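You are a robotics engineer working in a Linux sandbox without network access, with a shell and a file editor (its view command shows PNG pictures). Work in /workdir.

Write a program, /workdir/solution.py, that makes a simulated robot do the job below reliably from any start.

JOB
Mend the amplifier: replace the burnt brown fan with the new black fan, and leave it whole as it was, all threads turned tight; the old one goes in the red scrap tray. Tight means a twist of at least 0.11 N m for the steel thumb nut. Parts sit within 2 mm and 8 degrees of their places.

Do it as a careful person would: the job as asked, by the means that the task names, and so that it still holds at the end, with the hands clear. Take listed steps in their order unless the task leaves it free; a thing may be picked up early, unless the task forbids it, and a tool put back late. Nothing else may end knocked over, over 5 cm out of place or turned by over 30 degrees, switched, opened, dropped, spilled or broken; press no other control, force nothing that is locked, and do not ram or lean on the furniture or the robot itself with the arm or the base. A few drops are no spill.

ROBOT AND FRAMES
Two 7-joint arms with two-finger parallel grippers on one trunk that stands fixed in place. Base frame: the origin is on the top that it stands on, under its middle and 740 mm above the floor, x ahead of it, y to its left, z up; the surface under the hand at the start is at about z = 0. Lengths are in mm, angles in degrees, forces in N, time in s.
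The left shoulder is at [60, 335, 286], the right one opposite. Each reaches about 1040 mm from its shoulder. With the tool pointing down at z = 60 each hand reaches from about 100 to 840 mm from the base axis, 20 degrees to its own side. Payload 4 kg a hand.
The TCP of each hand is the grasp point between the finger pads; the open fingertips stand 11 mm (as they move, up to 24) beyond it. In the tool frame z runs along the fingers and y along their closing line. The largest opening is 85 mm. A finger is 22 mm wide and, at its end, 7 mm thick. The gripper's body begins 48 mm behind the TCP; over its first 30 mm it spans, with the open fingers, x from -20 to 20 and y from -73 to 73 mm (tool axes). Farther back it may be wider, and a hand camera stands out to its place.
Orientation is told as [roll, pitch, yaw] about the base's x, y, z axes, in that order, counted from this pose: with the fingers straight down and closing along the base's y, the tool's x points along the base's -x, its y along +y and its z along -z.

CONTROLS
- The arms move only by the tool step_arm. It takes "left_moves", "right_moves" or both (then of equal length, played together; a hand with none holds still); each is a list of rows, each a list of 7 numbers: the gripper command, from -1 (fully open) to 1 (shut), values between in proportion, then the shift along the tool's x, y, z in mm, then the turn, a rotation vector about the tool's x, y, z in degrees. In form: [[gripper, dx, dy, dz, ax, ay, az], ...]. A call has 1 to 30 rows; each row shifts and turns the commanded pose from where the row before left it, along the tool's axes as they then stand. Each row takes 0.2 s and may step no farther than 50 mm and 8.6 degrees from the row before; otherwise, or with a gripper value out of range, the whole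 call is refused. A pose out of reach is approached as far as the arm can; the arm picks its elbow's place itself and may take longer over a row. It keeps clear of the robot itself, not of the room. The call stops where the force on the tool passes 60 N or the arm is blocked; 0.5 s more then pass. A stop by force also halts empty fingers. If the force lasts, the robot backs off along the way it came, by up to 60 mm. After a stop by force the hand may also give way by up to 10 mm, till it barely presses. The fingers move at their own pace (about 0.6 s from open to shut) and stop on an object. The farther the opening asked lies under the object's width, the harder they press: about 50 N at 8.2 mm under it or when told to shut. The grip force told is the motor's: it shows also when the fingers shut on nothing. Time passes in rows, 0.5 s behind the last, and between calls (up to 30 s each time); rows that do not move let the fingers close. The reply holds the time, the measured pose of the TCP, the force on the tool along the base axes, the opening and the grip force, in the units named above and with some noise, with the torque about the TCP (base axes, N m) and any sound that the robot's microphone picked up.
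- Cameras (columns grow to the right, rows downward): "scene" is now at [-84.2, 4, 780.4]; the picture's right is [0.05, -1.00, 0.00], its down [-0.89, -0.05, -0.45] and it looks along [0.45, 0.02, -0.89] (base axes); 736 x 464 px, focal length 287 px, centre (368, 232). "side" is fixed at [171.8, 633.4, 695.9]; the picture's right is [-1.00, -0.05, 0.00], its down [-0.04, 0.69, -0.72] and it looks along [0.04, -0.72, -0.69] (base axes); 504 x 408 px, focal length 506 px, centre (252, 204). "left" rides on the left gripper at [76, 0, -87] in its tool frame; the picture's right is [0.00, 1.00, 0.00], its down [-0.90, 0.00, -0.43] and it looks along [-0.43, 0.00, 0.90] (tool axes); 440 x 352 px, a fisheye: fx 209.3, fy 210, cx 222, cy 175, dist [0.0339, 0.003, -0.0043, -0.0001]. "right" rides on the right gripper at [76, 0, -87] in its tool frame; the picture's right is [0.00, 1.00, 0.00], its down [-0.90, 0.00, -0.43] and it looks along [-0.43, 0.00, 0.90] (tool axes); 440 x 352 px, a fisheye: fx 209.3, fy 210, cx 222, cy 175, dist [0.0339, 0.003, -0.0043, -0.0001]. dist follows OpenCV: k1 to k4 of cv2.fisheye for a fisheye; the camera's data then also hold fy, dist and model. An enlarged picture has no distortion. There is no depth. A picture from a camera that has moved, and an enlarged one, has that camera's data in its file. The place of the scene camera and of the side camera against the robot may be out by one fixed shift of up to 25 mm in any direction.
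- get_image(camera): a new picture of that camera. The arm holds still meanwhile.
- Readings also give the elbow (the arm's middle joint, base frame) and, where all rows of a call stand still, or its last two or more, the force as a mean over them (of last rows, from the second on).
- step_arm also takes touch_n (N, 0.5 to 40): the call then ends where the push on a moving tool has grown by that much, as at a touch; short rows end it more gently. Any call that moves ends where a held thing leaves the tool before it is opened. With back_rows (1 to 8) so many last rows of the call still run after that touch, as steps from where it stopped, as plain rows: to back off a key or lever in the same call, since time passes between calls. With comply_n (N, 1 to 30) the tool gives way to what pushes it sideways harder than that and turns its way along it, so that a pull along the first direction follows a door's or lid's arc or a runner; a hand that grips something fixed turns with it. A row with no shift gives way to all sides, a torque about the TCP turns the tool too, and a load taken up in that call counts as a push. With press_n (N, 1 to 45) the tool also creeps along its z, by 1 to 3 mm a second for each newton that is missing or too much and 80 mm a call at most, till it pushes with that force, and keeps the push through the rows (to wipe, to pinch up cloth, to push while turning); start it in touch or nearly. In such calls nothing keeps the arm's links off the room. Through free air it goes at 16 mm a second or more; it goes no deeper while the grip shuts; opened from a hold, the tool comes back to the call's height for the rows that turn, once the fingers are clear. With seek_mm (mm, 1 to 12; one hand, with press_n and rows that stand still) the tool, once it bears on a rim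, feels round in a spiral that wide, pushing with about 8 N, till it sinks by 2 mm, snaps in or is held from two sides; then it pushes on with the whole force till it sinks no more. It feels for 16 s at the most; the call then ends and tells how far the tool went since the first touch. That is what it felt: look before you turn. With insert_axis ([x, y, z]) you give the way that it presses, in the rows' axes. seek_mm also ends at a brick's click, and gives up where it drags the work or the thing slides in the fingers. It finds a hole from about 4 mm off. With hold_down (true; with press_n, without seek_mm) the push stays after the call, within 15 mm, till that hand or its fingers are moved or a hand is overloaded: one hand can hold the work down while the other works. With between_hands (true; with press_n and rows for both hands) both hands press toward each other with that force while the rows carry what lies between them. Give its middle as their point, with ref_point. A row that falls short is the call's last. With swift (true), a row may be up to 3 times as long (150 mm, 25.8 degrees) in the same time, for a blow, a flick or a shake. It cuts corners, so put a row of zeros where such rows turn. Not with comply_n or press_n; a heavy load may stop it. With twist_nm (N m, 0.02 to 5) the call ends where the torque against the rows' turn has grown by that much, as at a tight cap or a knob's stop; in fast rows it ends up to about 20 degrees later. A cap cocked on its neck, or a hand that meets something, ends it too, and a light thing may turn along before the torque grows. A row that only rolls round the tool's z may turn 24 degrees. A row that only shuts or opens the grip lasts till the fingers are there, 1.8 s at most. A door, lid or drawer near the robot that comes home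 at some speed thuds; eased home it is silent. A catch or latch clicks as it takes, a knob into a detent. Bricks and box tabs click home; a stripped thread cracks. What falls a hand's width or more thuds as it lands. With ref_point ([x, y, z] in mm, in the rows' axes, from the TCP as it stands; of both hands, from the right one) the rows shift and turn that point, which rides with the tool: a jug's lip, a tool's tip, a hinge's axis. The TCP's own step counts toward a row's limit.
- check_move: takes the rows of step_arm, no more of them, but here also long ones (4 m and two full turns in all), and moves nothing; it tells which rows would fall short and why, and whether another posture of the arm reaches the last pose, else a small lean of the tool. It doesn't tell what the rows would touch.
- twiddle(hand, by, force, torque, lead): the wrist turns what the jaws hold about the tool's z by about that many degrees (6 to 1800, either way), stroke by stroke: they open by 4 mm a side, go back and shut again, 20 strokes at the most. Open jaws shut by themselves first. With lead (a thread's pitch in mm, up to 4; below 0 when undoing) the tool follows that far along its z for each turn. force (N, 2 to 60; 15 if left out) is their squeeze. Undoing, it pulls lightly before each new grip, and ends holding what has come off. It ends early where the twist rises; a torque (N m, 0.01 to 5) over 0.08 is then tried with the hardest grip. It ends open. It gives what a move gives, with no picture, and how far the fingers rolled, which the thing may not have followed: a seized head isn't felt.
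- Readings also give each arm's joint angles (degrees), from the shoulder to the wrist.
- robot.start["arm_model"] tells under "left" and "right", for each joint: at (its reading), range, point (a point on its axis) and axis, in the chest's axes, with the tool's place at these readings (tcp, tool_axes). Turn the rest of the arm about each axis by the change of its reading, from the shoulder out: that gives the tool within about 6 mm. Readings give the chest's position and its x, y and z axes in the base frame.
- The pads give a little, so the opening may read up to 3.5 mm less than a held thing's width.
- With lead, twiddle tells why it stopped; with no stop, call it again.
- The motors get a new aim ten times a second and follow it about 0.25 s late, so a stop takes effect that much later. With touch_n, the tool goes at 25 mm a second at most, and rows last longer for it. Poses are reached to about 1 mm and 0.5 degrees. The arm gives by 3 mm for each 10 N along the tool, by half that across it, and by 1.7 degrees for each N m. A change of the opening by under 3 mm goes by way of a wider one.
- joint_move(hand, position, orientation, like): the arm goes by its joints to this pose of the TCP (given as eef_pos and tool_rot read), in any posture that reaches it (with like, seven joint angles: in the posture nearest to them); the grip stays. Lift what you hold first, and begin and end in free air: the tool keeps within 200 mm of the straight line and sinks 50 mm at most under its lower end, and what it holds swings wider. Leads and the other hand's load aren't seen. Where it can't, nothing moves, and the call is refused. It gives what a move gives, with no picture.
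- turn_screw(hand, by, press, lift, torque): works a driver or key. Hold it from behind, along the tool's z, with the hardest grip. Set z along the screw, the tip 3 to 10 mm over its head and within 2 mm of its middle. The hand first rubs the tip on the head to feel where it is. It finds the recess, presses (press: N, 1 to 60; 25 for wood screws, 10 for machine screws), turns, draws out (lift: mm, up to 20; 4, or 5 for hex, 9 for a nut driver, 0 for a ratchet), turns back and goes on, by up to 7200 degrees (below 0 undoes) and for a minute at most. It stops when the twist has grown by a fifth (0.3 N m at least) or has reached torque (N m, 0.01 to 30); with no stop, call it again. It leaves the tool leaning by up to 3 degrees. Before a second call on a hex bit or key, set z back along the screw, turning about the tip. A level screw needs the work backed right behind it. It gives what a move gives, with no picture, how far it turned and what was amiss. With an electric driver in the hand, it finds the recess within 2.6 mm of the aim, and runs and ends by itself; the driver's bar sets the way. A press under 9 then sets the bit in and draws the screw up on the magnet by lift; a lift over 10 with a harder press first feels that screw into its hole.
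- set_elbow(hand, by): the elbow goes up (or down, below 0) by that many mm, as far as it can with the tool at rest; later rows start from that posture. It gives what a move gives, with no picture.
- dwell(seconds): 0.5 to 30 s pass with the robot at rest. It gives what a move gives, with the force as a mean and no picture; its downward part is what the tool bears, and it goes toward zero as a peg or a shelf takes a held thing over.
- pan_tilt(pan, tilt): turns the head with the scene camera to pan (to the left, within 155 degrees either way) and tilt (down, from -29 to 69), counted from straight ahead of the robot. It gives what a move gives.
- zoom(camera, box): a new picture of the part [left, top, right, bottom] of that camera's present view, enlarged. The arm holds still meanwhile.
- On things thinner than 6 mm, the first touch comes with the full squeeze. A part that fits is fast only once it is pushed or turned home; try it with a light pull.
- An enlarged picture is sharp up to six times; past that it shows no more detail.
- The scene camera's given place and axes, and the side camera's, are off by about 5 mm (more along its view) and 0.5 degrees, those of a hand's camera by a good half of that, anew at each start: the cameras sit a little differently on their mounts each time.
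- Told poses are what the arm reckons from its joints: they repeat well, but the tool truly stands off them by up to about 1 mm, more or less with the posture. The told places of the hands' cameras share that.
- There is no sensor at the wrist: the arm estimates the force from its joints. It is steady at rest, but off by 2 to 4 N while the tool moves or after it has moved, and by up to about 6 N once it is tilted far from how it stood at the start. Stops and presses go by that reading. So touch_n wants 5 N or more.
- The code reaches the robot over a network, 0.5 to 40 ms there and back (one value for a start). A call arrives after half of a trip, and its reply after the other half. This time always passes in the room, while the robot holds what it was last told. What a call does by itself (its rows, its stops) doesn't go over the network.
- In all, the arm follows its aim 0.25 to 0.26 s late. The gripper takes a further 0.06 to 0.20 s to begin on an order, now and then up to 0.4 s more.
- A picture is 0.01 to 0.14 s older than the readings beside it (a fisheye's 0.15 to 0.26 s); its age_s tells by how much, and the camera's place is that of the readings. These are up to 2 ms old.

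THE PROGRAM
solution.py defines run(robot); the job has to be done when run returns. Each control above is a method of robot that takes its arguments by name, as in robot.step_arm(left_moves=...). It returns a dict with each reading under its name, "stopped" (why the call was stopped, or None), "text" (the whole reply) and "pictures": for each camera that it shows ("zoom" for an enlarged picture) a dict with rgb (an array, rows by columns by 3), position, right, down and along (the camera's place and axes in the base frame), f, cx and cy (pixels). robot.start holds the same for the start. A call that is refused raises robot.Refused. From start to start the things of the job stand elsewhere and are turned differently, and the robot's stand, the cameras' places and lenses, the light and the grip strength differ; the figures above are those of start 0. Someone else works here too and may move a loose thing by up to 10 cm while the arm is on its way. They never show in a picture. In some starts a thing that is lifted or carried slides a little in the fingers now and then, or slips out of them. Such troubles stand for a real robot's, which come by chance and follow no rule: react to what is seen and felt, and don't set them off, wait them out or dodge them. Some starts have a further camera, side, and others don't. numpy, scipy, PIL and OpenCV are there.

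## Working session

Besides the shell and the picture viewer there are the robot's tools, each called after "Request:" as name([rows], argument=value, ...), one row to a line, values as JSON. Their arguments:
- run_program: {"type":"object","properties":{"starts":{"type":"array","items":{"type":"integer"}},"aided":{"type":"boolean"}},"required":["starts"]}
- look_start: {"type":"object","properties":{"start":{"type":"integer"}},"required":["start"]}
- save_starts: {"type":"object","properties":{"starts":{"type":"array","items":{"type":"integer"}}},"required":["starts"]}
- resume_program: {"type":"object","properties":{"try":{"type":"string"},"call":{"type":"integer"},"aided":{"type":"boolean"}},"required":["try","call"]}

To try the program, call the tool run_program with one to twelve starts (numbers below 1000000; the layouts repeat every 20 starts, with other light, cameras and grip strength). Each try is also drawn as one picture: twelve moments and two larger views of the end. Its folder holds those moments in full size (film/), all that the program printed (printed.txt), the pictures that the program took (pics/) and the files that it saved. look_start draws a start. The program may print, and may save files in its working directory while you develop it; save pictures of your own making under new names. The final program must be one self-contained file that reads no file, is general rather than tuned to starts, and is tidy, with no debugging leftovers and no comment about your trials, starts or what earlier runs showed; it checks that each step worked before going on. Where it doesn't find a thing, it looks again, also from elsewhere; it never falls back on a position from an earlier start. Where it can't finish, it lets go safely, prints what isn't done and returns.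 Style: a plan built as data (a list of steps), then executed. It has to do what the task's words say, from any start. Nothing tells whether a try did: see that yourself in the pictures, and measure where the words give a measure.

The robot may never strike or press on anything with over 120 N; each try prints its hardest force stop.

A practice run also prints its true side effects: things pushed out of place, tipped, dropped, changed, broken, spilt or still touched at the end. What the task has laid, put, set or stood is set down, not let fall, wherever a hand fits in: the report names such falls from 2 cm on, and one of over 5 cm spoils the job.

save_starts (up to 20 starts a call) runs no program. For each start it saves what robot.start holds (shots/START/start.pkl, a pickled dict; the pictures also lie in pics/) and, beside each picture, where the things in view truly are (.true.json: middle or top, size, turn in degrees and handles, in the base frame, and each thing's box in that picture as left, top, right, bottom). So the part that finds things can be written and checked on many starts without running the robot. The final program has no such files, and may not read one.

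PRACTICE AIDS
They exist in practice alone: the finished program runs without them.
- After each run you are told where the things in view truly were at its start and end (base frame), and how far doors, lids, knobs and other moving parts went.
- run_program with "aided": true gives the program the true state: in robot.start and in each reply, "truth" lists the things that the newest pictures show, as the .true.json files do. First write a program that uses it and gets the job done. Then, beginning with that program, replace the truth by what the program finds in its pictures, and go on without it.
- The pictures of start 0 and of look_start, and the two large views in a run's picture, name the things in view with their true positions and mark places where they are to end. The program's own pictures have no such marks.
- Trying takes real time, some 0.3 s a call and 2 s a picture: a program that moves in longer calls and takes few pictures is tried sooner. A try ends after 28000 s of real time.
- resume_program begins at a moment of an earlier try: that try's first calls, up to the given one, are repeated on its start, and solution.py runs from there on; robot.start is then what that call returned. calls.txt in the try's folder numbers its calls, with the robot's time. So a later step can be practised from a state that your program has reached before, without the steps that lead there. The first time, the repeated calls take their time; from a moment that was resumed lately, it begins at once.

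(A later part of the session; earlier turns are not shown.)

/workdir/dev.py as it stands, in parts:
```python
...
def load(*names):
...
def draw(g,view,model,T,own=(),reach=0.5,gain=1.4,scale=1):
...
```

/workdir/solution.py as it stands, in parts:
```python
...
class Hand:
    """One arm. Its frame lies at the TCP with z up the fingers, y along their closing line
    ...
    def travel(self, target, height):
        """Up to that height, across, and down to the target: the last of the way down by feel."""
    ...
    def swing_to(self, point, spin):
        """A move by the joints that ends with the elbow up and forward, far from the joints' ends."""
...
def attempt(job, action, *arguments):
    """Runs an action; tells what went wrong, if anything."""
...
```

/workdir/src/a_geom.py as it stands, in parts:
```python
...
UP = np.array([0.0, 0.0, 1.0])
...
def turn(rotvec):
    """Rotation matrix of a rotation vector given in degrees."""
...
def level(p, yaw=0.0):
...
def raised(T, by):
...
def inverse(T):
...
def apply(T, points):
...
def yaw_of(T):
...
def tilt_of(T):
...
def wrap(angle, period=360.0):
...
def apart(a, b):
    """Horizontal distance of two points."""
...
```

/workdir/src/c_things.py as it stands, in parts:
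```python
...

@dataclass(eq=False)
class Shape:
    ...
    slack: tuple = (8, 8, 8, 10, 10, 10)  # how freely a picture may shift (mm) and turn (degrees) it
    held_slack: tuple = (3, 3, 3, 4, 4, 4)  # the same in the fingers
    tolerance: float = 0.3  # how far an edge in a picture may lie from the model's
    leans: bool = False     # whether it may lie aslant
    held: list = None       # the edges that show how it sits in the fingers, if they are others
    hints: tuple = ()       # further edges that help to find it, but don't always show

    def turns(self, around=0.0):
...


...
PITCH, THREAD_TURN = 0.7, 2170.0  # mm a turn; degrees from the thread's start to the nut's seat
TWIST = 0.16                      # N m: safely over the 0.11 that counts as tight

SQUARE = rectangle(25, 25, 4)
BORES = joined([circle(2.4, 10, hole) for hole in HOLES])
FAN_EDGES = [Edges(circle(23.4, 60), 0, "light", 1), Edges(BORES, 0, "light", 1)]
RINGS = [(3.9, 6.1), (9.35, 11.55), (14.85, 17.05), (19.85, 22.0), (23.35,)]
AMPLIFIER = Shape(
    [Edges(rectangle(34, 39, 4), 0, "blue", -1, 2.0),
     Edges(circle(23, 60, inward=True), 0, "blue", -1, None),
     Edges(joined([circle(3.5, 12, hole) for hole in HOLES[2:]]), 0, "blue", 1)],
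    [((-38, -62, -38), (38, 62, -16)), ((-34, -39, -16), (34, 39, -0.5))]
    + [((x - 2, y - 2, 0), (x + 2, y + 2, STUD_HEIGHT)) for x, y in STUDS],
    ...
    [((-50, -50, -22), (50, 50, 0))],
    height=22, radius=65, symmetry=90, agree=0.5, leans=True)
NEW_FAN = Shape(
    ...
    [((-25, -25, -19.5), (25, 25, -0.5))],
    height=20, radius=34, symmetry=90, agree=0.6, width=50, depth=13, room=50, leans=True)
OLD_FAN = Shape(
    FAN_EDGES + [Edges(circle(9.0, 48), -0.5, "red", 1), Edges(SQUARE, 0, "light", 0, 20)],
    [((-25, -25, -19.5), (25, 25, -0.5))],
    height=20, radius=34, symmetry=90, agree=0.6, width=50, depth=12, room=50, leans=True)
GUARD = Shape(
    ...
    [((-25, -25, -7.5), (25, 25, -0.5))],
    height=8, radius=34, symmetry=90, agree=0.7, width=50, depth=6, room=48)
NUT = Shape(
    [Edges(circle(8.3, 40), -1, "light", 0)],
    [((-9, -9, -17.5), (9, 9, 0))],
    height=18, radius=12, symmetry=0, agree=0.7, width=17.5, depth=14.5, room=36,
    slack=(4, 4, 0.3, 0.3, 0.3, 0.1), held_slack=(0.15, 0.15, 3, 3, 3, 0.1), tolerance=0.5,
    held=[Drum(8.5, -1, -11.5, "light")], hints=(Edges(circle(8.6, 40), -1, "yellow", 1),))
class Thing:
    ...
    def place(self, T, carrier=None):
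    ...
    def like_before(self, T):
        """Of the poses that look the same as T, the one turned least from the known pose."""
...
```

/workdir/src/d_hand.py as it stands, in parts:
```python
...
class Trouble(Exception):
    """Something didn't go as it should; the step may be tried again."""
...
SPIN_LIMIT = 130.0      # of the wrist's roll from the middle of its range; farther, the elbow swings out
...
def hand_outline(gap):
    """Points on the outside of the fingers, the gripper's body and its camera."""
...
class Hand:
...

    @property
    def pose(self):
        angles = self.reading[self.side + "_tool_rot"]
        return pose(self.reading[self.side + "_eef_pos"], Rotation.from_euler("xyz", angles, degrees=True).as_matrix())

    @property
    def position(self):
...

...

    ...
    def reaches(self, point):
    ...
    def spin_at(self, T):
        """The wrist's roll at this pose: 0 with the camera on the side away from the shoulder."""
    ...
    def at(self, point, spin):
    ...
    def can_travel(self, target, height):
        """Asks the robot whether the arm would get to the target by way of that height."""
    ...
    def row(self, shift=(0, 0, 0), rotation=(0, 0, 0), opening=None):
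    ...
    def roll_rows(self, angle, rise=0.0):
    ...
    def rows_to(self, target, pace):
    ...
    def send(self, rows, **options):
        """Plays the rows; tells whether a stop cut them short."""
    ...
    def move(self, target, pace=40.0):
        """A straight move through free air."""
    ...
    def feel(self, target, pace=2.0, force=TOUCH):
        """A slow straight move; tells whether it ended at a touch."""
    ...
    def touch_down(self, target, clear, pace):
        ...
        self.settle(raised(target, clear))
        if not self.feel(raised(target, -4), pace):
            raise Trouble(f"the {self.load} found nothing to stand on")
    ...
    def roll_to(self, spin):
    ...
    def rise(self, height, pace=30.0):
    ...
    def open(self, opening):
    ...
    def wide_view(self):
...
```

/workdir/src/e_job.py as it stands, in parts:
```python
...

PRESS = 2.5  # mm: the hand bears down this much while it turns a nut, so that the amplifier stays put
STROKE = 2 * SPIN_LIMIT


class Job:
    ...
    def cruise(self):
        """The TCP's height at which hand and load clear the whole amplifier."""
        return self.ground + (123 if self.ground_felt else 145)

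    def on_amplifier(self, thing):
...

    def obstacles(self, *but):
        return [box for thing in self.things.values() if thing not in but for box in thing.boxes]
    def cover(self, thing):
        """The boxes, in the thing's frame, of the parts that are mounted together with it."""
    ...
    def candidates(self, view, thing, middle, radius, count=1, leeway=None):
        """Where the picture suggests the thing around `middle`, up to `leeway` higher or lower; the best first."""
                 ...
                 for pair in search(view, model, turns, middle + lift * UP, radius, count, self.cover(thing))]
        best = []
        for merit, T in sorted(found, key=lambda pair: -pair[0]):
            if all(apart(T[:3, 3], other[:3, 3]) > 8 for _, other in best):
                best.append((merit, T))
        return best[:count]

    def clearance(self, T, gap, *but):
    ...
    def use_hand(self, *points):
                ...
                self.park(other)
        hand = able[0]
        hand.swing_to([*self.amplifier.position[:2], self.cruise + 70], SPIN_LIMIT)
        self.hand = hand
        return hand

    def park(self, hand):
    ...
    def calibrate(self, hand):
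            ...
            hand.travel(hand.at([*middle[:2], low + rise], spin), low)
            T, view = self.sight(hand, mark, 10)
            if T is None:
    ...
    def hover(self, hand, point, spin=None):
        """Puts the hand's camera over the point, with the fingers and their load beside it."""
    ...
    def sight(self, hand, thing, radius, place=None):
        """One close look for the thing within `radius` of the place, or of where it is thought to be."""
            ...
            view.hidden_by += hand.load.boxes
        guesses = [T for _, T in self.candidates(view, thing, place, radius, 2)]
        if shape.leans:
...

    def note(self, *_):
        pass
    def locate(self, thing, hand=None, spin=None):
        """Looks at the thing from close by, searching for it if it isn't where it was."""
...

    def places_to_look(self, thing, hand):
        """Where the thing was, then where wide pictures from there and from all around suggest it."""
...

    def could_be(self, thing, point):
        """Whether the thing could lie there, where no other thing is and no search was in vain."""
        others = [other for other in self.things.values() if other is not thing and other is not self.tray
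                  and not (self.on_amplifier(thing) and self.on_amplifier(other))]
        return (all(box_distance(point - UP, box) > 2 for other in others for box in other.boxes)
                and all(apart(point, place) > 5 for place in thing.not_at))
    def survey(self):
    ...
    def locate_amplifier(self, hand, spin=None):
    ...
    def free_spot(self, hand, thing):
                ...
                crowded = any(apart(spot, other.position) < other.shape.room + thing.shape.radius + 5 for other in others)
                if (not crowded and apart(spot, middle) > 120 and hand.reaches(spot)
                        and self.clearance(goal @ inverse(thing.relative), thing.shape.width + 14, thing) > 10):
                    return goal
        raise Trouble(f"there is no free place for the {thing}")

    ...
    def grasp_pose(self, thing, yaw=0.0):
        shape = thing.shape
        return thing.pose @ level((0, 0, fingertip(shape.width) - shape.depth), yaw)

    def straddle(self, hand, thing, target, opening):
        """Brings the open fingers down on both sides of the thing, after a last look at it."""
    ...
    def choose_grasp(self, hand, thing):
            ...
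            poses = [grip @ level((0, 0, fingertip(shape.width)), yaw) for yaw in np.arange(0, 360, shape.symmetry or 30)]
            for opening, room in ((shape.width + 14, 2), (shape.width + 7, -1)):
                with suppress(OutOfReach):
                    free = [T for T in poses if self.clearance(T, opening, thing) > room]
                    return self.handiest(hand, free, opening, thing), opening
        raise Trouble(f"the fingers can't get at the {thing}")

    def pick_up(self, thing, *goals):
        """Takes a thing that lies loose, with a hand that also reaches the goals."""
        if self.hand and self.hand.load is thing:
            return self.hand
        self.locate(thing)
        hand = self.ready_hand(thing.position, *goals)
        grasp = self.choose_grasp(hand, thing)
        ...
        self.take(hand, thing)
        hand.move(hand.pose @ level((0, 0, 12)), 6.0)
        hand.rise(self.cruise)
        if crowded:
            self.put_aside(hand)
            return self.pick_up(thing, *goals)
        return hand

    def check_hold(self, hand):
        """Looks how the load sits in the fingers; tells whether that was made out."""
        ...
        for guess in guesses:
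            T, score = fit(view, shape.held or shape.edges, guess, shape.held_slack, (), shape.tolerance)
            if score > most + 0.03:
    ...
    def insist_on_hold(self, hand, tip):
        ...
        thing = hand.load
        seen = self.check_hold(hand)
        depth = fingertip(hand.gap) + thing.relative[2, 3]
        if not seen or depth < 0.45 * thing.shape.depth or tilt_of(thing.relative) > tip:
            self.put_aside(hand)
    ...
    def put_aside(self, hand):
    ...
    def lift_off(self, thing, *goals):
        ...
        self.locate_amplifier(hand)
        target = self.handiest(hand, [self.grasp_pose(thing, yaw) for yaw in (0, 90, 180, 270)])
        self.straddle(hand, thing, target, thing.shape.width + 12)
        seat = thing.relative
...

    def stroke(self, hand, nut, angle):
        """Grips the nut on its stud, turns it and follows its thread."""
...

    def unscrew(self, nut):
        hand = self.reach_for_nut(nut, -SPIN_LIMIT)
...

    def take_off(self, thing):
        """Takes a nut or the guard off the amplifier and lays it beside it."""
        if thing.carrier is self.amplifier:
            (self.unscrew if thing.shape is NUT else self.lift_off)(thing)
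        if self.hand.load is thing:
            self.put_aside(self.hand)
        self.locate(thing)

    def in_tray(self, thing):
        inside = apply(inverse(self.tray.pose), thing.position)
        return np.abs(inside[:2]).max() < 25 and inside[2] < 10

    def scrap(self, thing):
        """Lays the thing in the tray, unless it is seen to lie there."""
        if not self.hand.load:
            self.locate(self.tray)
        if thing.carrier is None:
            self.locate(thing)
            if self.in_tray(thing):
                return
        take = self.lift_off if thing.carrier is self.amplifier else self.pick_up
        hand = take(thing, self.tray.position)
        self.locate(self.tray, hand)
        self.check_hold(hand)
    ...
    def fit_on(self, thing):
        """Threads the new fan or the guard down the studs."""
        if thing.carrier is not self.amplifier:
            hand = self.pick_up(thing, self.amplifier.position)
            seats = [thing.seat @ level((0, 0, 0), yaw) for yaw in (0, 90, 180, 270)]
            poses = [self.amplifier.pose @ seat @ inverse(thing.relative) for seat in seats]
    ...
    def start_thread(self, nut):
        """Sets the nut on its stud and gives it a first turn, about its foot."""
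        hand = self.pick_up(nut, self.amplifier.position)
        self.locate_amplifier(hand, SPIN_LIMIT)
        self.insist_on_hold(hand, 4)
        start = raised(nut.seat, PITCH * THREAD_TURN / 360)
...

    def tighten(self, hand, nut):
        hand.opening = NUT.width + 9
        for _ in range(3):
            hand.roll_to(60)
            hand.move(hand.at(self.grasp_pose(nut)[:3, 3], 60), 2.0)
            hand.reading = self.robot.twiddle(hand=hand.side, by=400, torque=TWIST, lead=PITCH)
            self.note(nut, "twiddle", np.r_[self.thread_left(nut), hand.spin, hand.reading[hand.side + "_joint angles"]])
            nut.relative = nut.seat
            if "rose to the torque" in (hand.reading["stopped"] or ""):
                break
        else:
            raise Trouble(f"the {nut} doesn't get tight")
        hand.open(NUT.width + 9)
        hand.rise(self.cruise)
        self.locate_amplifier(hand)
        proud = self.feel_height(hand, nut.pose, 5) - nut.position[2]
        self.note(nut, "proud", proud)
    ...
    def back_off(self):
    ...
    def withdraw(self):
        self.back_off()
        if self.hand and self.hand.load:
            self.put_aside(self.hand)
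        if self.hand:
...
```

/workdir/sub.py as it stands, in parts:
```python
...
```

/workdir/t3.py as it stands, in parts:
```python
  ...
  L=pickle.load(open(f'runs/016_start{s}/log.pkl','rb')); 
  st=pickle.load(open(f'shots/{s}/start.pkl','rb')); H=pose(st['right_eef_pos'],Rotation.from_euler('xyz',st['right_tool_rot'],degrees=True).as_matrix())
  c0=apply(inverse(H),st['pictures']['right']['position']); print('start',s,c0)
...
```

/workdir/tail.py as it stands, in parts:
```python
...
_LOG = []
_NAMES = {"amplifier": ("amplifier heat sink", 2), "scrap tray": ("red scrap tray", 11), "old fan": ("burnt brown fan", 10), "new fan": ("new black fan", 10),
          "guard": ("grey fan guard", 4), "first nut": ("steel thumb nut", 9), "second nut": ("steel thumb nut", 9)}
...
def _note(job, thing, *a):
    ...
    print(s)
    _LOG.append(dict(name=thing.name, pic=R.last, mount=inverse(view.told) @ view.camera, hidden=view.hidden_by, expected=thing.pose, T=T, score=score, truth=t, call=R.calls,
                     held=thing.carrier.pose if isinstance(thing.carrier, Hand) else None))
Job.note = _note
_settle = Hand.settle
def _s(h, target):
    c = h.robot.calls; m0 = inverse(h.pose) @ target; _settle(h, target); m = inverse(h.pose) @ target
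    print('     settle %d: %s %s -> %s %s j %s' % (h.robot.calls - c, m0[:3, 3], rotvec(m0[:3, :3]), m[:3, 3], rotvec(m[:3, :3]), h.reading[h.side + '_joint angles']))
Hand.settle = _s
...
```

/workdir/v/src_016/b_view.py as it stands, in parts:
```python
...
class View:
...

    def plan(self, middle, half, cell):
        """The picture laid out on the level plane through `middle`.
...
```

```bash
cd /workdir && cat > t9.py <<'EOF'
import glob,pickle,sys,numpy as np
from dev import *
rows={}
for f in sorted(glob.glob('runs/%s*/log.pkl'%sys.argv[1])):
    for e in pickle.load(open(f,'rb')):
        if e['held'] is not None or e['T'] is None or e['truth'] is None: continue
        up={'amplifier':2,'scrap tray':11,'old fan':10,'new fan':10,'guard':4}.get(e['name'],9)
        err=(e['T']@[0,0,-up,1])[:3]-e['truth']['centre']
        cal=not np.allclose(e['mount'],np.eye(4))
        rows.setdefault(e['name'].split()[-1] if 'nut' in e['name'] else e['name'],[]).append((e['score'],np.hypot(*err[:2]),err[2],cal,f.split('/')[1],e['call']))
for k,v in rows.items():
    good=[r[0] for r in v if r[3] and r[1]<2.5]
    print(k,len(v),'good scores pct',np.percentile(good,[0,2,10,50]))
    print('   wrong:',[(round(r[0],2),round(r[1],1),r[4][4:],r[5]) for r in sorted(v,reverse=True) if r[3] and r[1]>=2.5][:7])
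    print('   low right:',[(round(r[0],2),round(r[1],1),r[4][4:],r[5]) for r in sorted(v) if r[3] and r[1]<2.5][:6])
EOF
python3 t9.py 021
```

```text
amplifier 239 good scores pct [0.81 0.81 0.95 1.  ]
   wrong: [(0.75, np.float64(3.6), 'start35', 136), (0.71, np.float64(4.7), 'start23', 135)]
   low right: [(0.81, np.float64(0.5), 'start26', 135), (0.81, np.float64(0.5), 'start29', 216), (0.81, np.float64(0.6), 'start26', 215), (0.81, np.float64(0.6), 'start24', 212), (0.81, np.float64(1.0), 'start27', 215), (0.81, np.float64(1.5), 'start21', 216)]
guard 109 good scores pct [0.92 0.94 0.96 0.98]
   wrong: []
   low right: [(0.92, np.float64(0.6), 'start24', 328), (0.94, np.float64(0.5), 'start23', 349), (0.95, np.float64(0.8), 'start21', 199), (0.95, np.float64(0.2), 'start37', 339), (0.95, np.float64(0.6), 'start21', 217), (0.96, np.float64(1.0), 'start21', 336)]
nut 40 good scores pct [0.78 0.87 0.92 0.97]
   wrong: []
   low right: [(0.78, np.float64(1.0), 'start27', 278), (0.9, np.float64(0.7), 'start26', 63), (0.9, np.float64(1.1), 'start25', 105), (0.9, np.float64(1.2), 'start35', 64), (0.93, np.float64(0.4), 'start38', 104), (0.93, np.float64(0.4), 'start21', 63)]
scrap tray 33 good scores pct [0.98 0.98 0.99 1.  ]
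   wrong: []
   low right: [(0.98, np.float64(0.6), 'start22', 175), (0.98, np.float64(0.3), 'start21', 149), (0.99, np.float64(1.3), 'start23', 161), (0.99, np.float64(0.3), 'start38', 148), (0.99, np.float64(0.6), 'start35', 161), (1.0, np.float64(0.2), 'start35', 146)]
old fan 20 good scores pct [0.91 0.92 0.93 0.95]
   wrong: []
   low right: [(0.91, np.float64(0.8), 'start23', 174), (0.92, np.float64(0.3), 'start37', 345), (0.93, np.float64(1.2), 'start23', 355), (0.93, np.float64(0.1), 'start24', 161), (0.93, np.float64(0.2), 'start38', 161), (0.93, np.float64(1.2), 'start21', 162)]
new fan 33 good scores pct [0.9  0.9  0.91 0.94]
   wrong: []
   low right: [(0.9, np.float64(0.5), 'start24', 187), (0.9, np.float64(1.0), 'start37', 192), (0.91, np.float64(1.0), 'start22', 191), (0.91, np.float64(0.6), 'start21', 165), (0.92, np.float64(1.1), 'start23', 202), (0.92, np.float64(0.2), 'start29', 164)]
```

```bash
cd /workdir && cat > t10.py <<'EOF'
from dev import *
g=load('a','b','c'); globals().update(g)
ims=[]
for run,call in (('021_start35',136),('021_start23',135),('021_start26',135),('021_start29',216)):
    e=[e for e in pickle.load(open('runs/%s/log.pkl'%run,'rb')) if e['call']==call][0]
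    pic=dict(e['pic']); v=View(pic,e['mount'],e['hidden'])
    own=[(level((0,0,20)),*OLD_FAN.solids[0])]
    print(run,'logged',e['T'][:3,3],e['score'],'expected',e['expected'][:3,3],'truth',e['truth']['centre'])
    T,s=fit(v,AMPLIFIER.edges,e['expected'],AMPLIFIER.slack,own); print('  from expected',T[:3,3],tilt_of(T),s)
    for lift in (-7,0,7):
      for m,G in search(v,AMPLIFIER.edges,AMPLIFIER.turns(yaw_of(e['expected'])),e['expected'][:3,3]+lift*UP,22,1,own):
        T2,s2=fit(v,AMPLIFIER.edges,G,AMPLIFIER.slack,own); print('  cand',lift,round(m,2),G[:3,3],'->',T2[:3,3],round(tilt_of(T2),1),round(s2,2))
    ims.append(draw(g,v,AMPLIFIER.edges,e['T']))
cv2.imwrite('v/a.png',np.hstack([cv2.resize(i,(440,440)) for i in ims]))
EOF
python3 t10.py
```

```text
021_start35 logged [325.37  20.46  45.93] 0.75 expected [330.52  20.96  44.9 ] truth [329.0, 20.0, 43.0]
  from expected [329.67  20.53  45.46] 0.3281211604531837 0.7962962962962963
  cand -7 0.49 [329.52  19.96  37.9 ] -> [329.67  20.53  45.44] 0.3 0.8
  cand 0 0.6 [325.52  20.96  44.9 ] -> [325.37  20.44  45.8 ] 1.3 0.75
  cand 7 0.67 [328.52  20.96  51.9 ] -> [329.67  20.53  45.48] 0.3 0.8
021_start23 logged [324.32  19.27  46.64] 0.7129629629629629 expected [329.23  19.24  44.81] truth [329.0, 19.0, 43.0]
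  from expected [328.93  19.63  45.67] 0.4774047355910862 0.7962962962962963
  cand -7 0.48 [329.23  18.24  37.81] -> [328.93  19.63  45.64] 0.5 0.79
  cand 0 0.59 [324.23  19.24  44.81] -> [324.39  19.3   46.81] 2.3 0.71
  cand 7 0.56 [328.23  20.24  51.81] -> [328.93  19.63  45.7 ] 0.4 0.8
021_start26 logged [328.52 119.87  44.8 ] 0.8055555555555556 expected [328.33 120.47  44.5 ] truth [329.0, 120.0, 43.0]
  from expected [328.79 119.41  44.9 ] 0.342807440021078 0.8055555555555556
  cand -7 0.49 [334.33 125.47  37.5 ] -> [334.03 125.67  38.51] 0.7 0.5
  cand 0 0.66 [328.33 119.47  44.5 ] -> [328.79 119.41  44.9 ] 0.3 0.81
  cand 7 0.59 [328.33 120.47  51.5 ] -> [328.79 119.41  44.91] 0.3 0.81
021_start29 logged [326.38 -81.34  44.79] 0.8055555555555556 expected [326.16 -81.21  44.6 ] truth [326.0, -81.0, 43.0]
  from expected [325.31 -81.6   44.71] 0.018698640440477025 0.7962962962962963
  cand -7 0.49 [325.16 -82.21  37.6 ] -> [325.31 -81.6   44.71] 0.0 0.8
  cand 0 0.59 [325.16 -82.21  44.6 ] -> [325.31 -81.6   44.72] 0.0 0.8
  cand 7 0.58 [325.16 -82.21  51.6 ] -> [325.31 -81.6   44.73] 0.0 0.81
```

View /workdir/v/a.png

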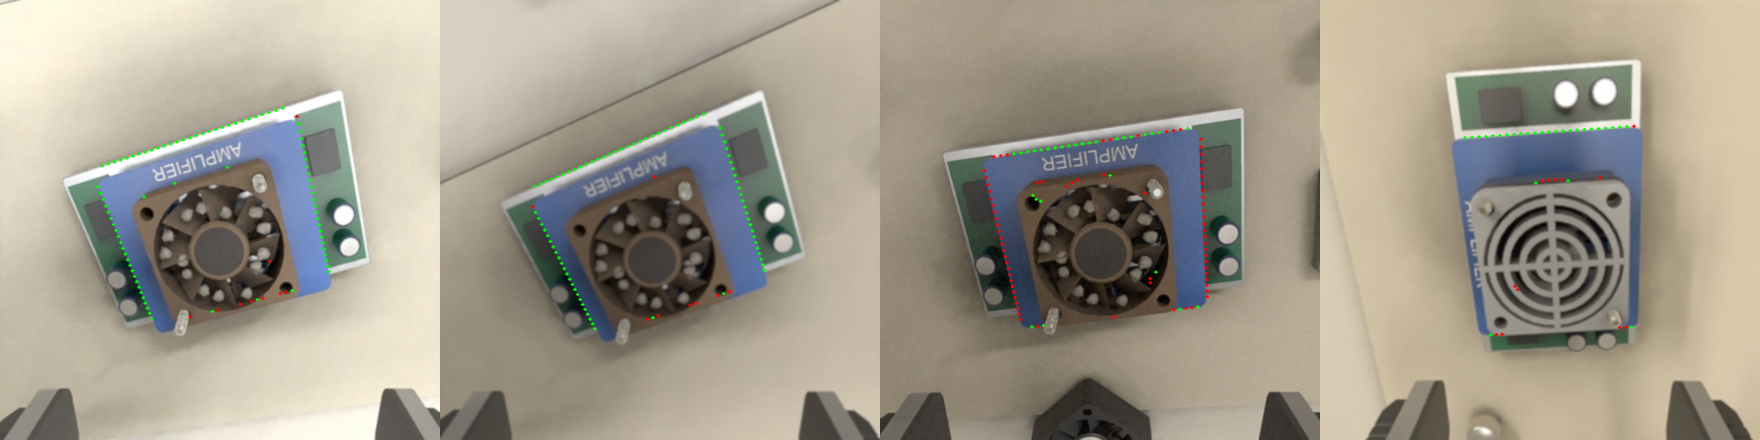

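```bash
cd /workdir && cp -r src v/src_021 && cat > t11.py <<'EOF'
from dev import *
g=load('a','b','c'); globals().update(g)
pts=np.array([(s*a,t*b,0) for s in(-1,1) for t in (-1,1) for a,b in ((22.5,14),(14,22.5),(23,16),(16,23))])
out={'old fan':[],'new fan':[]}
for f in sorted(glob.glob('runs/0[12]*/log.pkl')):
    try: L=pickle.load(open(f,'rb'))
    except Exception: continue
    for e in L:
        if not isinstance(e,dict) or e.get('name') not in out or e.get('held') is not None or e.get('T') is None or e['score']<0.8: continue
        v=View(e['pic'],e['mount']); px=v.project(apply(e['T'],pts))
        c=np.median([map_coordinates(v.rgb[...,k],px.T[::-1],order=1) for k in range(3)],axis=1)
        out[e['name']].append([*c,(c[0]-c[2])/(c.sum()/3+10)])
for k,v in out.items():
    v=np.array(v); print(k,len(v)); print(np.percentile(v,[0,5,50,95,100],axis=0))
EOF
python3 t11.py
```

```text
old fan 47
[[ 64.96  50.58  35.6    0.35]
 [ 69.32  55.61  40.71   0.4 ]
 [ 88.85  68.47  50.25   0.48]
 [113.83  87.33  66.06   0.54]
 [132.34 105.73  81.5    0.57]]
new fan 82
[[27.05 25.72 23.48 -0.11]
 [31.84 32.2  32.31 -0.04]
 [44.35 43.41 41.69  0.05]
 [61.01 59.55 58.14  0.14]
 [72.62 72.49 72.99  0.15]]
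```

```bash
cd /workdir && cat > p1.py <<'EOF'
from sub import sub, between
sub('src/b_view.py',[('''    def plan(self, middle, half, cell):''','''    def warmth(self, points):
        """How much redder than blue the picture is at these points, for its brightness."""
        rows_columns = self.project(points).T[::-1]
        rgb = np.median([map_coordinates(plane, rows_columns, order=1) for plane in self.rgb.transpose(2, 0, 1)], axis=1)
        return (rgb[0] - rgb[2]) / (rgb.mean() + 10)

    def plan(self, middle, half, cell):''')])
sub('src/c_things.py',[
('''    held_slack: tuple = (3, 3, 3, 4, 4, 4)  # the same in the fingers
''','''    held_slack: tuple = LOOSE_HOLD        # the same in the fingers, once they have centred it
'''),
('''@dataclass(eq=False)''','''LOOSE_HOLD = (3, 3, 3, 4, 4, 4)


@dataclass(eq=False)'''),
('''    leans: bool = False     # whether it may lie aslant
''','''    leans: int = 0          # how far aslant it may lie
    brown: bool = None      # whether its frame is brown, for things that their edges don't tell apart
'''),
('''TWIST = 0.16                      # N m: safely over the 0.11 that counts as tight
''',''),
('''FAN_EDGES =''','''FRAME = np.array([(s * x, t * y, 0) for s in (-1, 1) for t in (-1, 1) for x, y in ((22.5, 15), (15, 22.5))])
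FAN_EDGES ='''),
('symmetry=90, agree=0.5, leans=True)','symmetry=90, agree=0.5, leans=9)'),
('depth=13, room=50, leans=True)','depth=13, room=50, leans=45, brown=False)'),
('depth=12, room=50, leans=True)','depth=12, room=50, leans=45, brown=True)'),
('agree=0.7, width=50, depth=6, room=48)','agree=0.7, width=50, depth=7.6, room=48, leans=45)'),
])
sub('src/d_hand.py',[('if not self.feel(raised(target, -4), pace):','if not self.feel(raised(target, -7), pace):')])

J='src/e_job.py'
sub(J,[
('''PRESS = 2.5  # mm: the hand bears down this much while it turns a nut, so that the amplifier stays put
STROKE = 2 * SPIN_LIMIT
''','''PRESS, FIRM_PRESS = 2.5, 9.0  # mm that the hand bears down on a loose and a seated nut, so that the amplifier stays put
STROKE, FIRM_STROKE = 2 * SPIN_LIMIT, 130.0  # degrees
'''),
('''        """The TCP's height at which hand and load clear the whole amplifier."""
        return self.ground + (123 if self.ground_felt else 145)
''','''        """The TCP's height at which hand and load clear the whole amplifier and whatever may lie on it."""
        strays = [thing.position[2] + 45 for thing in self.things.values() if thing.loose]
        return max([self.ground + (123 if self.ground_felt else 145), *np.minimum(strays, self.ground + 155)])
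'''),
('''    def obstacles(self, *but):''','''    def at_amplifier(self, thing):
        """Whether the thing is over the amplifier or close enough to touch it."""
        low, high = AMPLIFIER.solids[0]
        return all(np.abs(apply(inverse(self.amplifier.pose), thing.position)[:2]) < np.add(high[:2], thing.shape.radius))

    def obstacles(self, *but):'''),
('''        best = []
        for merit, T in sorted(found, key=lambda pair: -pair[0]):
            if all(apart(T[:3, 3], other[:3, 3]) > 8 for _, other in best):
                best.append((merit, T))
        return best[:count]
''','''        best, distinct = [], 0.1 * radius / view.pixel_size(middle)
        for merit, T in sorted(found, key=lambda pair: -pair[0]):
            if all(apart(view.project(T[:3, 3]), view.project(other[:3, 3])) > distinct for _, other in best):
                best.append((merit, T))
        return best[:count]
'''),
('''            T, view = self.sight(hand, mark, 10)''','''            T, view = self.sight(hand, mark, 22)'''),
('''        others = [other for other in self.things.values()
                  if other is not thing and other.relative is not None and other.carrier is None]
''','''        others = [other for other in self.things.values() if other.loose]
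        tried = []
'''),
('''                if (not crowded and apart(spot, middle) > 120 and hand.reaches(spot)
                        and self.clearance(goal @ inverse(thing.relative), thing.shape.width + 14, thing) > 10):
                    return goal
''','''                if crowded or apart(spot, middle) < 120 or any(apart(spot, other) < 30 for other in tried):
                    continue
                target = goal @ inverse(thing.relative)
                if hand.reaches(spot) and self.clearance(target, thing.shape.width + 14, thing) > 10:
                    tried.append(spot)
                    if hand.can_travel(target, self.cruise):
                        return goal
'''),
('''    def check_hold(self, hand):''','''    def check_hold(self, hand, slack=LOOSE_HOLD):'''),
('''guess, shape.held_slack, (), shape.tolerance)''','''guess, slack, (), shape.tolerance)'''),
('''        seen = self.check_hold(hand)
''','''        seen = self.check_hold(hand, thing.shape.held_slack)
'''),
('depth < 0.45 * thing.shape.depth','depth < 0.33 * thing.shape.depth'),
])
sub('src/c_things.py',[('''    @property
    def boxes(self):''','''    @property
    def loose(self):
        return self.carrier is None and self.relative is not None

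    @property
    def boxes(self):''')])
between(J,'''        guesses = [T for _, T in self.candidates(view, thing, place, radius, 2)]''','''    def note(self''','''        guesses = [T for _, T in self.candidates(view, thing, place, radius, 3)]
        T, score = None, 0.0
        for lean in range(0, shape.leans + 1, 9):
            if lean == 0:
                starts = guesses + [pose(place, thing.pose[:3, :3])]
            elif lean == 9 or score < 0.85:
                starts = [pose(G[:3, 3], turn((*way, 0)) @ G[:3, :3])
                          for G in guesses[:1 + (lean > 9)] for way in circle(lean, 2 * lean // 3)[0]]
            else:
                break
            fits = [fit(view, shape.edges, G, shape.slack, self.cover(thing), shape.tolerance) for G in starts]
            T, score = max([(T, score), *fits], key=lambda pair: pair[1])
        self.note(thing, view, T, score)
        if score < shape.agree or shape.brown not in (None, view.warmth(apply(T, FRAME)) > 0.25):
            return None, view
        return thing.like_before(T), view

''')
between(J,'''    def places_to_look(self''','''    def could_be(self''','''    def locate_part(self, thing):
        """Finds a part that has come off; one that has fallen into its place counts as mounted."""
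        self.locate(thing)
        seen = inverse(self.amplifier.pose) @ thing.pose
        under = [part for part in (self.old_fan, self.new_fan) if self.on_amplifier(part)]
        square = yaw_of(seen) - wrap(yaw_of(seen), 90)
        if (thing.shape is not NUT and len(under) == (thing is self.guard) and abs(yaw_of(seen) - square) < 5
                and np.linalg.norm(seen[:3, 3] - thing.seat[:3, 3]) < 3 and tilt_of(seen) < 4):
            thing.carrier, thing.relative = self.amplifier, thing.seat @ level((0, 0, 0), square)

    def places_to_look(self, thing, hand):
        """Where the thing was, then where wide pictures from there and from all around suggest it."""
        last = thing.position
        if last[2] < self.ground + 95 and not thing.not_at:
            yield last
        for offset in [(0, 0), *circle(150, 6)[0]]:
            point = np.array([*(last[:2] + offset), self.ground + thing.shape.height])
            with suppress(OutOfReach):
                seeker = hand or self.hand
                self.hover(seeker, point)
                view = seeker.wide_view()
                found = self.candidates(view, thing, point, 150, 12)
                if thing.seat is not None and apart(point, self.amplifier.position) < 160:
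                    over = np.array([*self.amplifier.position[:2], point[2] + 49])
                    found += self.candidates(view, thing, over, 100, 12, 35)
                found.sort(key=lambda pair: -pair[0])
                yield from [T[:3, 3] for merit, T in found if merit > 0.2 and self.could_be(thing, T[:3, 3])][:3]

''')
sub(J,[
('''            for opening, room in ((shape.width + 14, 2), (shape.width + 7, -1)):
                with suppress(OutOfReach):
                    free = [T for T in poses if self.clearance(T, opening, thing) > room]
''','''            for opening, room in ((shape.width + 14, 2), (shape.width + 7, -1)):
                with suppress(OutOfReach):
                    free = [T for T in poses if self.clearance(T, opening, thing) > room
                            and apply(T, hand_outline(opening))[:, 2].min() > foot - 1]
'''),
('''        shape = thing.shape
        for upright in (0, 0.5, 1):
''','''        shape = thing.shape
        foot = thing.position[2] - shape.height - shape.width / 2 * np.sin(np.radians(tilt_of(thing.pose)))
        for upright in (0, 0.5, 1):
'''),
('''        """Takes a thing that lies loose, with a hand that also reaches the goals."""
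        if self.hand and self.hand.load is thing:
            return self.hand
        self.locate(thing)
        hand''','''        """Takes a thing that was just seen lying loose, with a hand that also reaches the goals."""
        hand'''),
('''        hand.move(hand.pose @ level((0, 0, 12)), 6.0)
''','''        hand.move(raised(hand.pose, 12), 6.0)
'''),
('''            self.put_aside(hand)
            return self.pick_up(thing, *goals)
        return hand
''','''            self.put_aside(hand)
            raise Trouble(f"the {thing} had to be moved into the open first")
        return hand
'''),
('''[self.grasp_pose(thing, yaw) for yaw in (0, 90, 180, 270)])
        self.straddle''','''[raised(self.grasp_pose(thing, yaw), 0.7) for yaw in (0, 90, 180, 270)])
        self.straddle'''),
])
between(J,'''    def stroke(self, hand''','''    def unscrew(self''','''    def stroke(self, hand, nut, angle, press=PRESS):
        """Grips the nut on its stud as hard as the fingers can, bears down on it, turns it and follows its thread.

        Tells how far the hand sank besides: pads that slip round a tight nut also slide down it.
        """
        start = hand.at(self.grasp_pose(nut)[:3, 3], -angle / 2)
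        hand.opening = NUT.width + 9
        if abs(hand.spin_at(start) - hand.spin) > 5:
            hand.roll_to(hand.spin_at(start))
        rows = hand.rows_to(start, 2.0)
        hand.opening = 0.0
        stopped = hand.send(rows + [hand.row(), hand.row(), hand.row((0, 0, -press))])
        height, lead = hand.position[2], PITCH * angle / 360
        if stopped or hand.send(hand.roll_rows(angle, lead)):
            raise Trouble(f"the hand was stopped while it turned the {nut}")
        sunk = height + lead - hand.position[2]
        hand.send([hand.row((0, 0, press - sunk))])
        if abs(hand.gap - NUT.width) > 3:
            nut.place(nut.pose)
            raise Trouble(f"the {nut} isn't on its stud")
        nut.relative = raised(nut.relative, max(lead, nut.seat[2, 3] - nut.relative[2, 3]))
        return sunk

''')
between(J,'''    def take_off(self''','''    def in_tray(self''','''    def take_off(self, thing):
        """Takes a nut or the guard off the amplifier and lays it clear of it."""
        if thing.loose:
            self.locate_part(thing)
        if thing.carrier is self.amplifier:
            (self.unscrew if thing.shape is NUT else self.lift_off)(thing)
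        elif thing.loose and self.at_amplifier(thing):
            self.pick_up(thing)
        if self.hand.load:
            self.put_aside(self.hand)
            self.locate_part(thing)
        if self.at_amplifier(thing):
            raise Trouble(f"the {thing} doesn't lie clear of the amplifier")

''')
sub(J,[
('''        if thing.carrier is None:
            self.locate(thing)
            if self.in_tray(thing):
                return
        take = self.lift_off if thing.carrier is self.amplifier else self.pick_up
        hand = take(thing, self.tray.position)
''','''        if thing.loose:
            self.locate_part(thing)
            if self.in_tray(thing):
                return
        if not self.hand.load:
            (self.pick_up if thing.loose else self.lift_off)(thing, self.tray.position)
        hand = self.hand
'''),
('''        if thing.carrier is not self.amplifier:
            hand = self.pick_up(thing, self.amplifier.position)
''','''        if thing.loose:
            self.locate_part(thing)
        if thing.loose:
            self.pick_up(thing, self.amplifier.position)
        if self.hand.load:
            hand = self.hand
'''),
('''        hand = self.pick_up(nut, self.amplifier.position)
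        self.locate_amplifier(hand, SPIN_LIMIT)
''','''        if nut.loose:
            self.locate(nut)
            self.pick_up(nut, self.amplifier.position)
        hand = self.hand
        self.locate_amplifier(hand, SPIN_LIMIT)
'''),
])
between(J,'''    def tighten(self''','''        hand.open(NUT.width + 9)
        hand.rise(self.cruise)
        self.locate_amplifier(hand)
        proud''','''    def tighten(self, hand, nut):
        """Turns the nut on until it has held against the hardest grip in two strokes, at about twice the twist asked for."""
        held = 0
        for _ in range(10):
            sunk = self.stroke(hand, nut, -FIRM_STROKE, FIRM_PRESS)
            self.note(nut, "firm", np.r_[sunk, hand.reading[hand.side + "_wrist_torque"][2], hand.reading[hand.side + "_wrist_force"][2]])
            held = held + 1 if sunk > 1.6 else 0
            if held == 2:
                break
        else:
            raise Trouble(f"the {nut} doesn't get tight")
''')
sub(J,[('''        self.back_off()
        if self.hand and self.hand.load:
''','''        if self.hand and self.hand.load:
''')])
EOF
python3 p1.py && ./build.sh && grep -n "def screw_on" -A8 src/e_job.py
```

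```text
1470 solution.py
605:    def screw_on(self, nut):
606-        hand = self.reach_for_nut(nut, SPIN_LIMIT) if nut.carrier is self.amplifier else self.start_thread(nut)
607-        while self.thread_left(nut) > 200:
608-            self.stroke(hand, nut, -min(self.thread_left(nut) - 100, STROKE))
609-        self.tighten(hand, nut)
610-
611-    def tighten(self, hand, nut):
612-        """Turns the nut on until it has held against the hardest grip in two strokes, at about twice the twist asked for."""
613-        held = 0
```

```bash
cd /workdir && cat > p2.py <<'EOF'
from sub import sub, between
J='src/e_job.py'
sub(J,[('rows + [hand.row(), hand.row(), hand.row((0, 0, -press))]','rows + [hand.row(), hand.row((0, 0, -press))]'),
('''        hand = able[0]
        hand.swing_to([*self.amplifier.position[:2], self.cruise + 70], SPIN_LIMIT)
        self.hand = hand
        return hand
''','''        self.hand = able[0]
        self.hand.swing_to([*self.amplifier.position[:2], self.cruise + 70], SPIN_LIMIT)
        return self.hand
'''),
('if thing.seat is not None and apart(point','if thing.shape.brown is not None and apart(point'),
])
sub('src/c_things.py',[('room=48, leans=45)','room=48, leans=45, brown=False)')])
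sub('tail.py',[('''_settle = Hand.settle''','''_wide = Hand.wide_view
def _w(h):
    v = _wide(h); R = h.robot
    _LOG.append(dict(name='wide', pic=R.last, mount=inverse(v.told) @ v.camera, told=v.told, hidden=v.hidden_by, truths=R.truth, call=R.calls, held=None, T=None, truth=None, score=0))
    return v
Hand.wide_view = _w
_settle = Hand.settle'''),
('''    print('     settle %d''','''    if 0: print('     settle %d'''),
('pic=R.last, mount=inverse(view.told) @ view.camera, hidden=view.hidden_by,','pic=R.last, mount=inverse(view.told) @ view.camera, told=view.told, hidden=view.hidden_by,')])
EOF
python3 p2.py && cat > x5.py <<'EOF'
def _truth(job,thing):
    r=job.robot.get_image(camera='scene')
    c=[t for t in r['truth'] if t['name']==_NAMES[thing.name][0]]
    a=[t for t in r['truth'] if t['name']=='amplifier heat sink']
    return ' '.join('%s yaw %s tilt %s;'%(np.subtract(t['centre'],[*job.amplifier.position[:2],0]).round(),t['yaw'],t['tilt']) for t in c)
def _drop(job,thing,rng,spread):
    hand=job.hand; a=job.amplifier.position
    off=rng.uniform(-spread,spread,2); pace=rng.choice([1,1,12,30]); w=rng.uniform(0,6.28); d=np.array([np.cos(w),np.sin(w),0])
    p0=np.array([*(a[:2]+off),job.cruise])
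    hand.travel(hand.at(p0-d*pace*2.5,rng.uniform(-100,100)),job.cruise)
    rows=hand.rows_to(level(d*pace*5)@hand.pose,pace)
    hand.opening=thing.shape.width+12; hand.load=None
    for r in rows[1:]: r[0]=hand.row()[0]
    hand.send(rows); thing.place(thing.pose); hand.send([hand.row()]*6)
    job.back_off(); hand.travel(hand.at(hand.position+(0,-120,0),0),job.cruise)
    print('DROP',thing,'pace',pace,'at',off.round(),'->',_truth(job,thing))
def _try(job,action,thing,n=4):
    for k in range(n):
        t=attempt(job,action,thing)
        if t is None: return True
        print('Trying',action.__name__,thing,':',t); attempt(job,Job.back_off)
    print('FAILED',action.__name__,thing,_truth(job,thing)); return False
def _exp(robot):
    rng=np.random.default_rng(int(abs(sum(robot.start['right_eef_pos'])*10))+_SEED)
    job=Job(robot); job.survey()
    for nut in job.nuts:
        if not _try(job,Job.take_off,nut): return
    for thing,n in ((job.guard,4),(job.old_fan,3)):
        for k in range(n):
            if not _try(job,Job.lift_off,thing): return
            _drop(job,thing,rng,(20,45,65,65)[k])
            if not _try(job,Job.fit_on,thing): return
            print('RECOVERED',thing)
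        if not _try(job,Job.take_off,thing): return
_run=_exp
_SEED=0
EOF
cat src/*.py tail.py x5.py > solution.py
```

```text
(no output)
```

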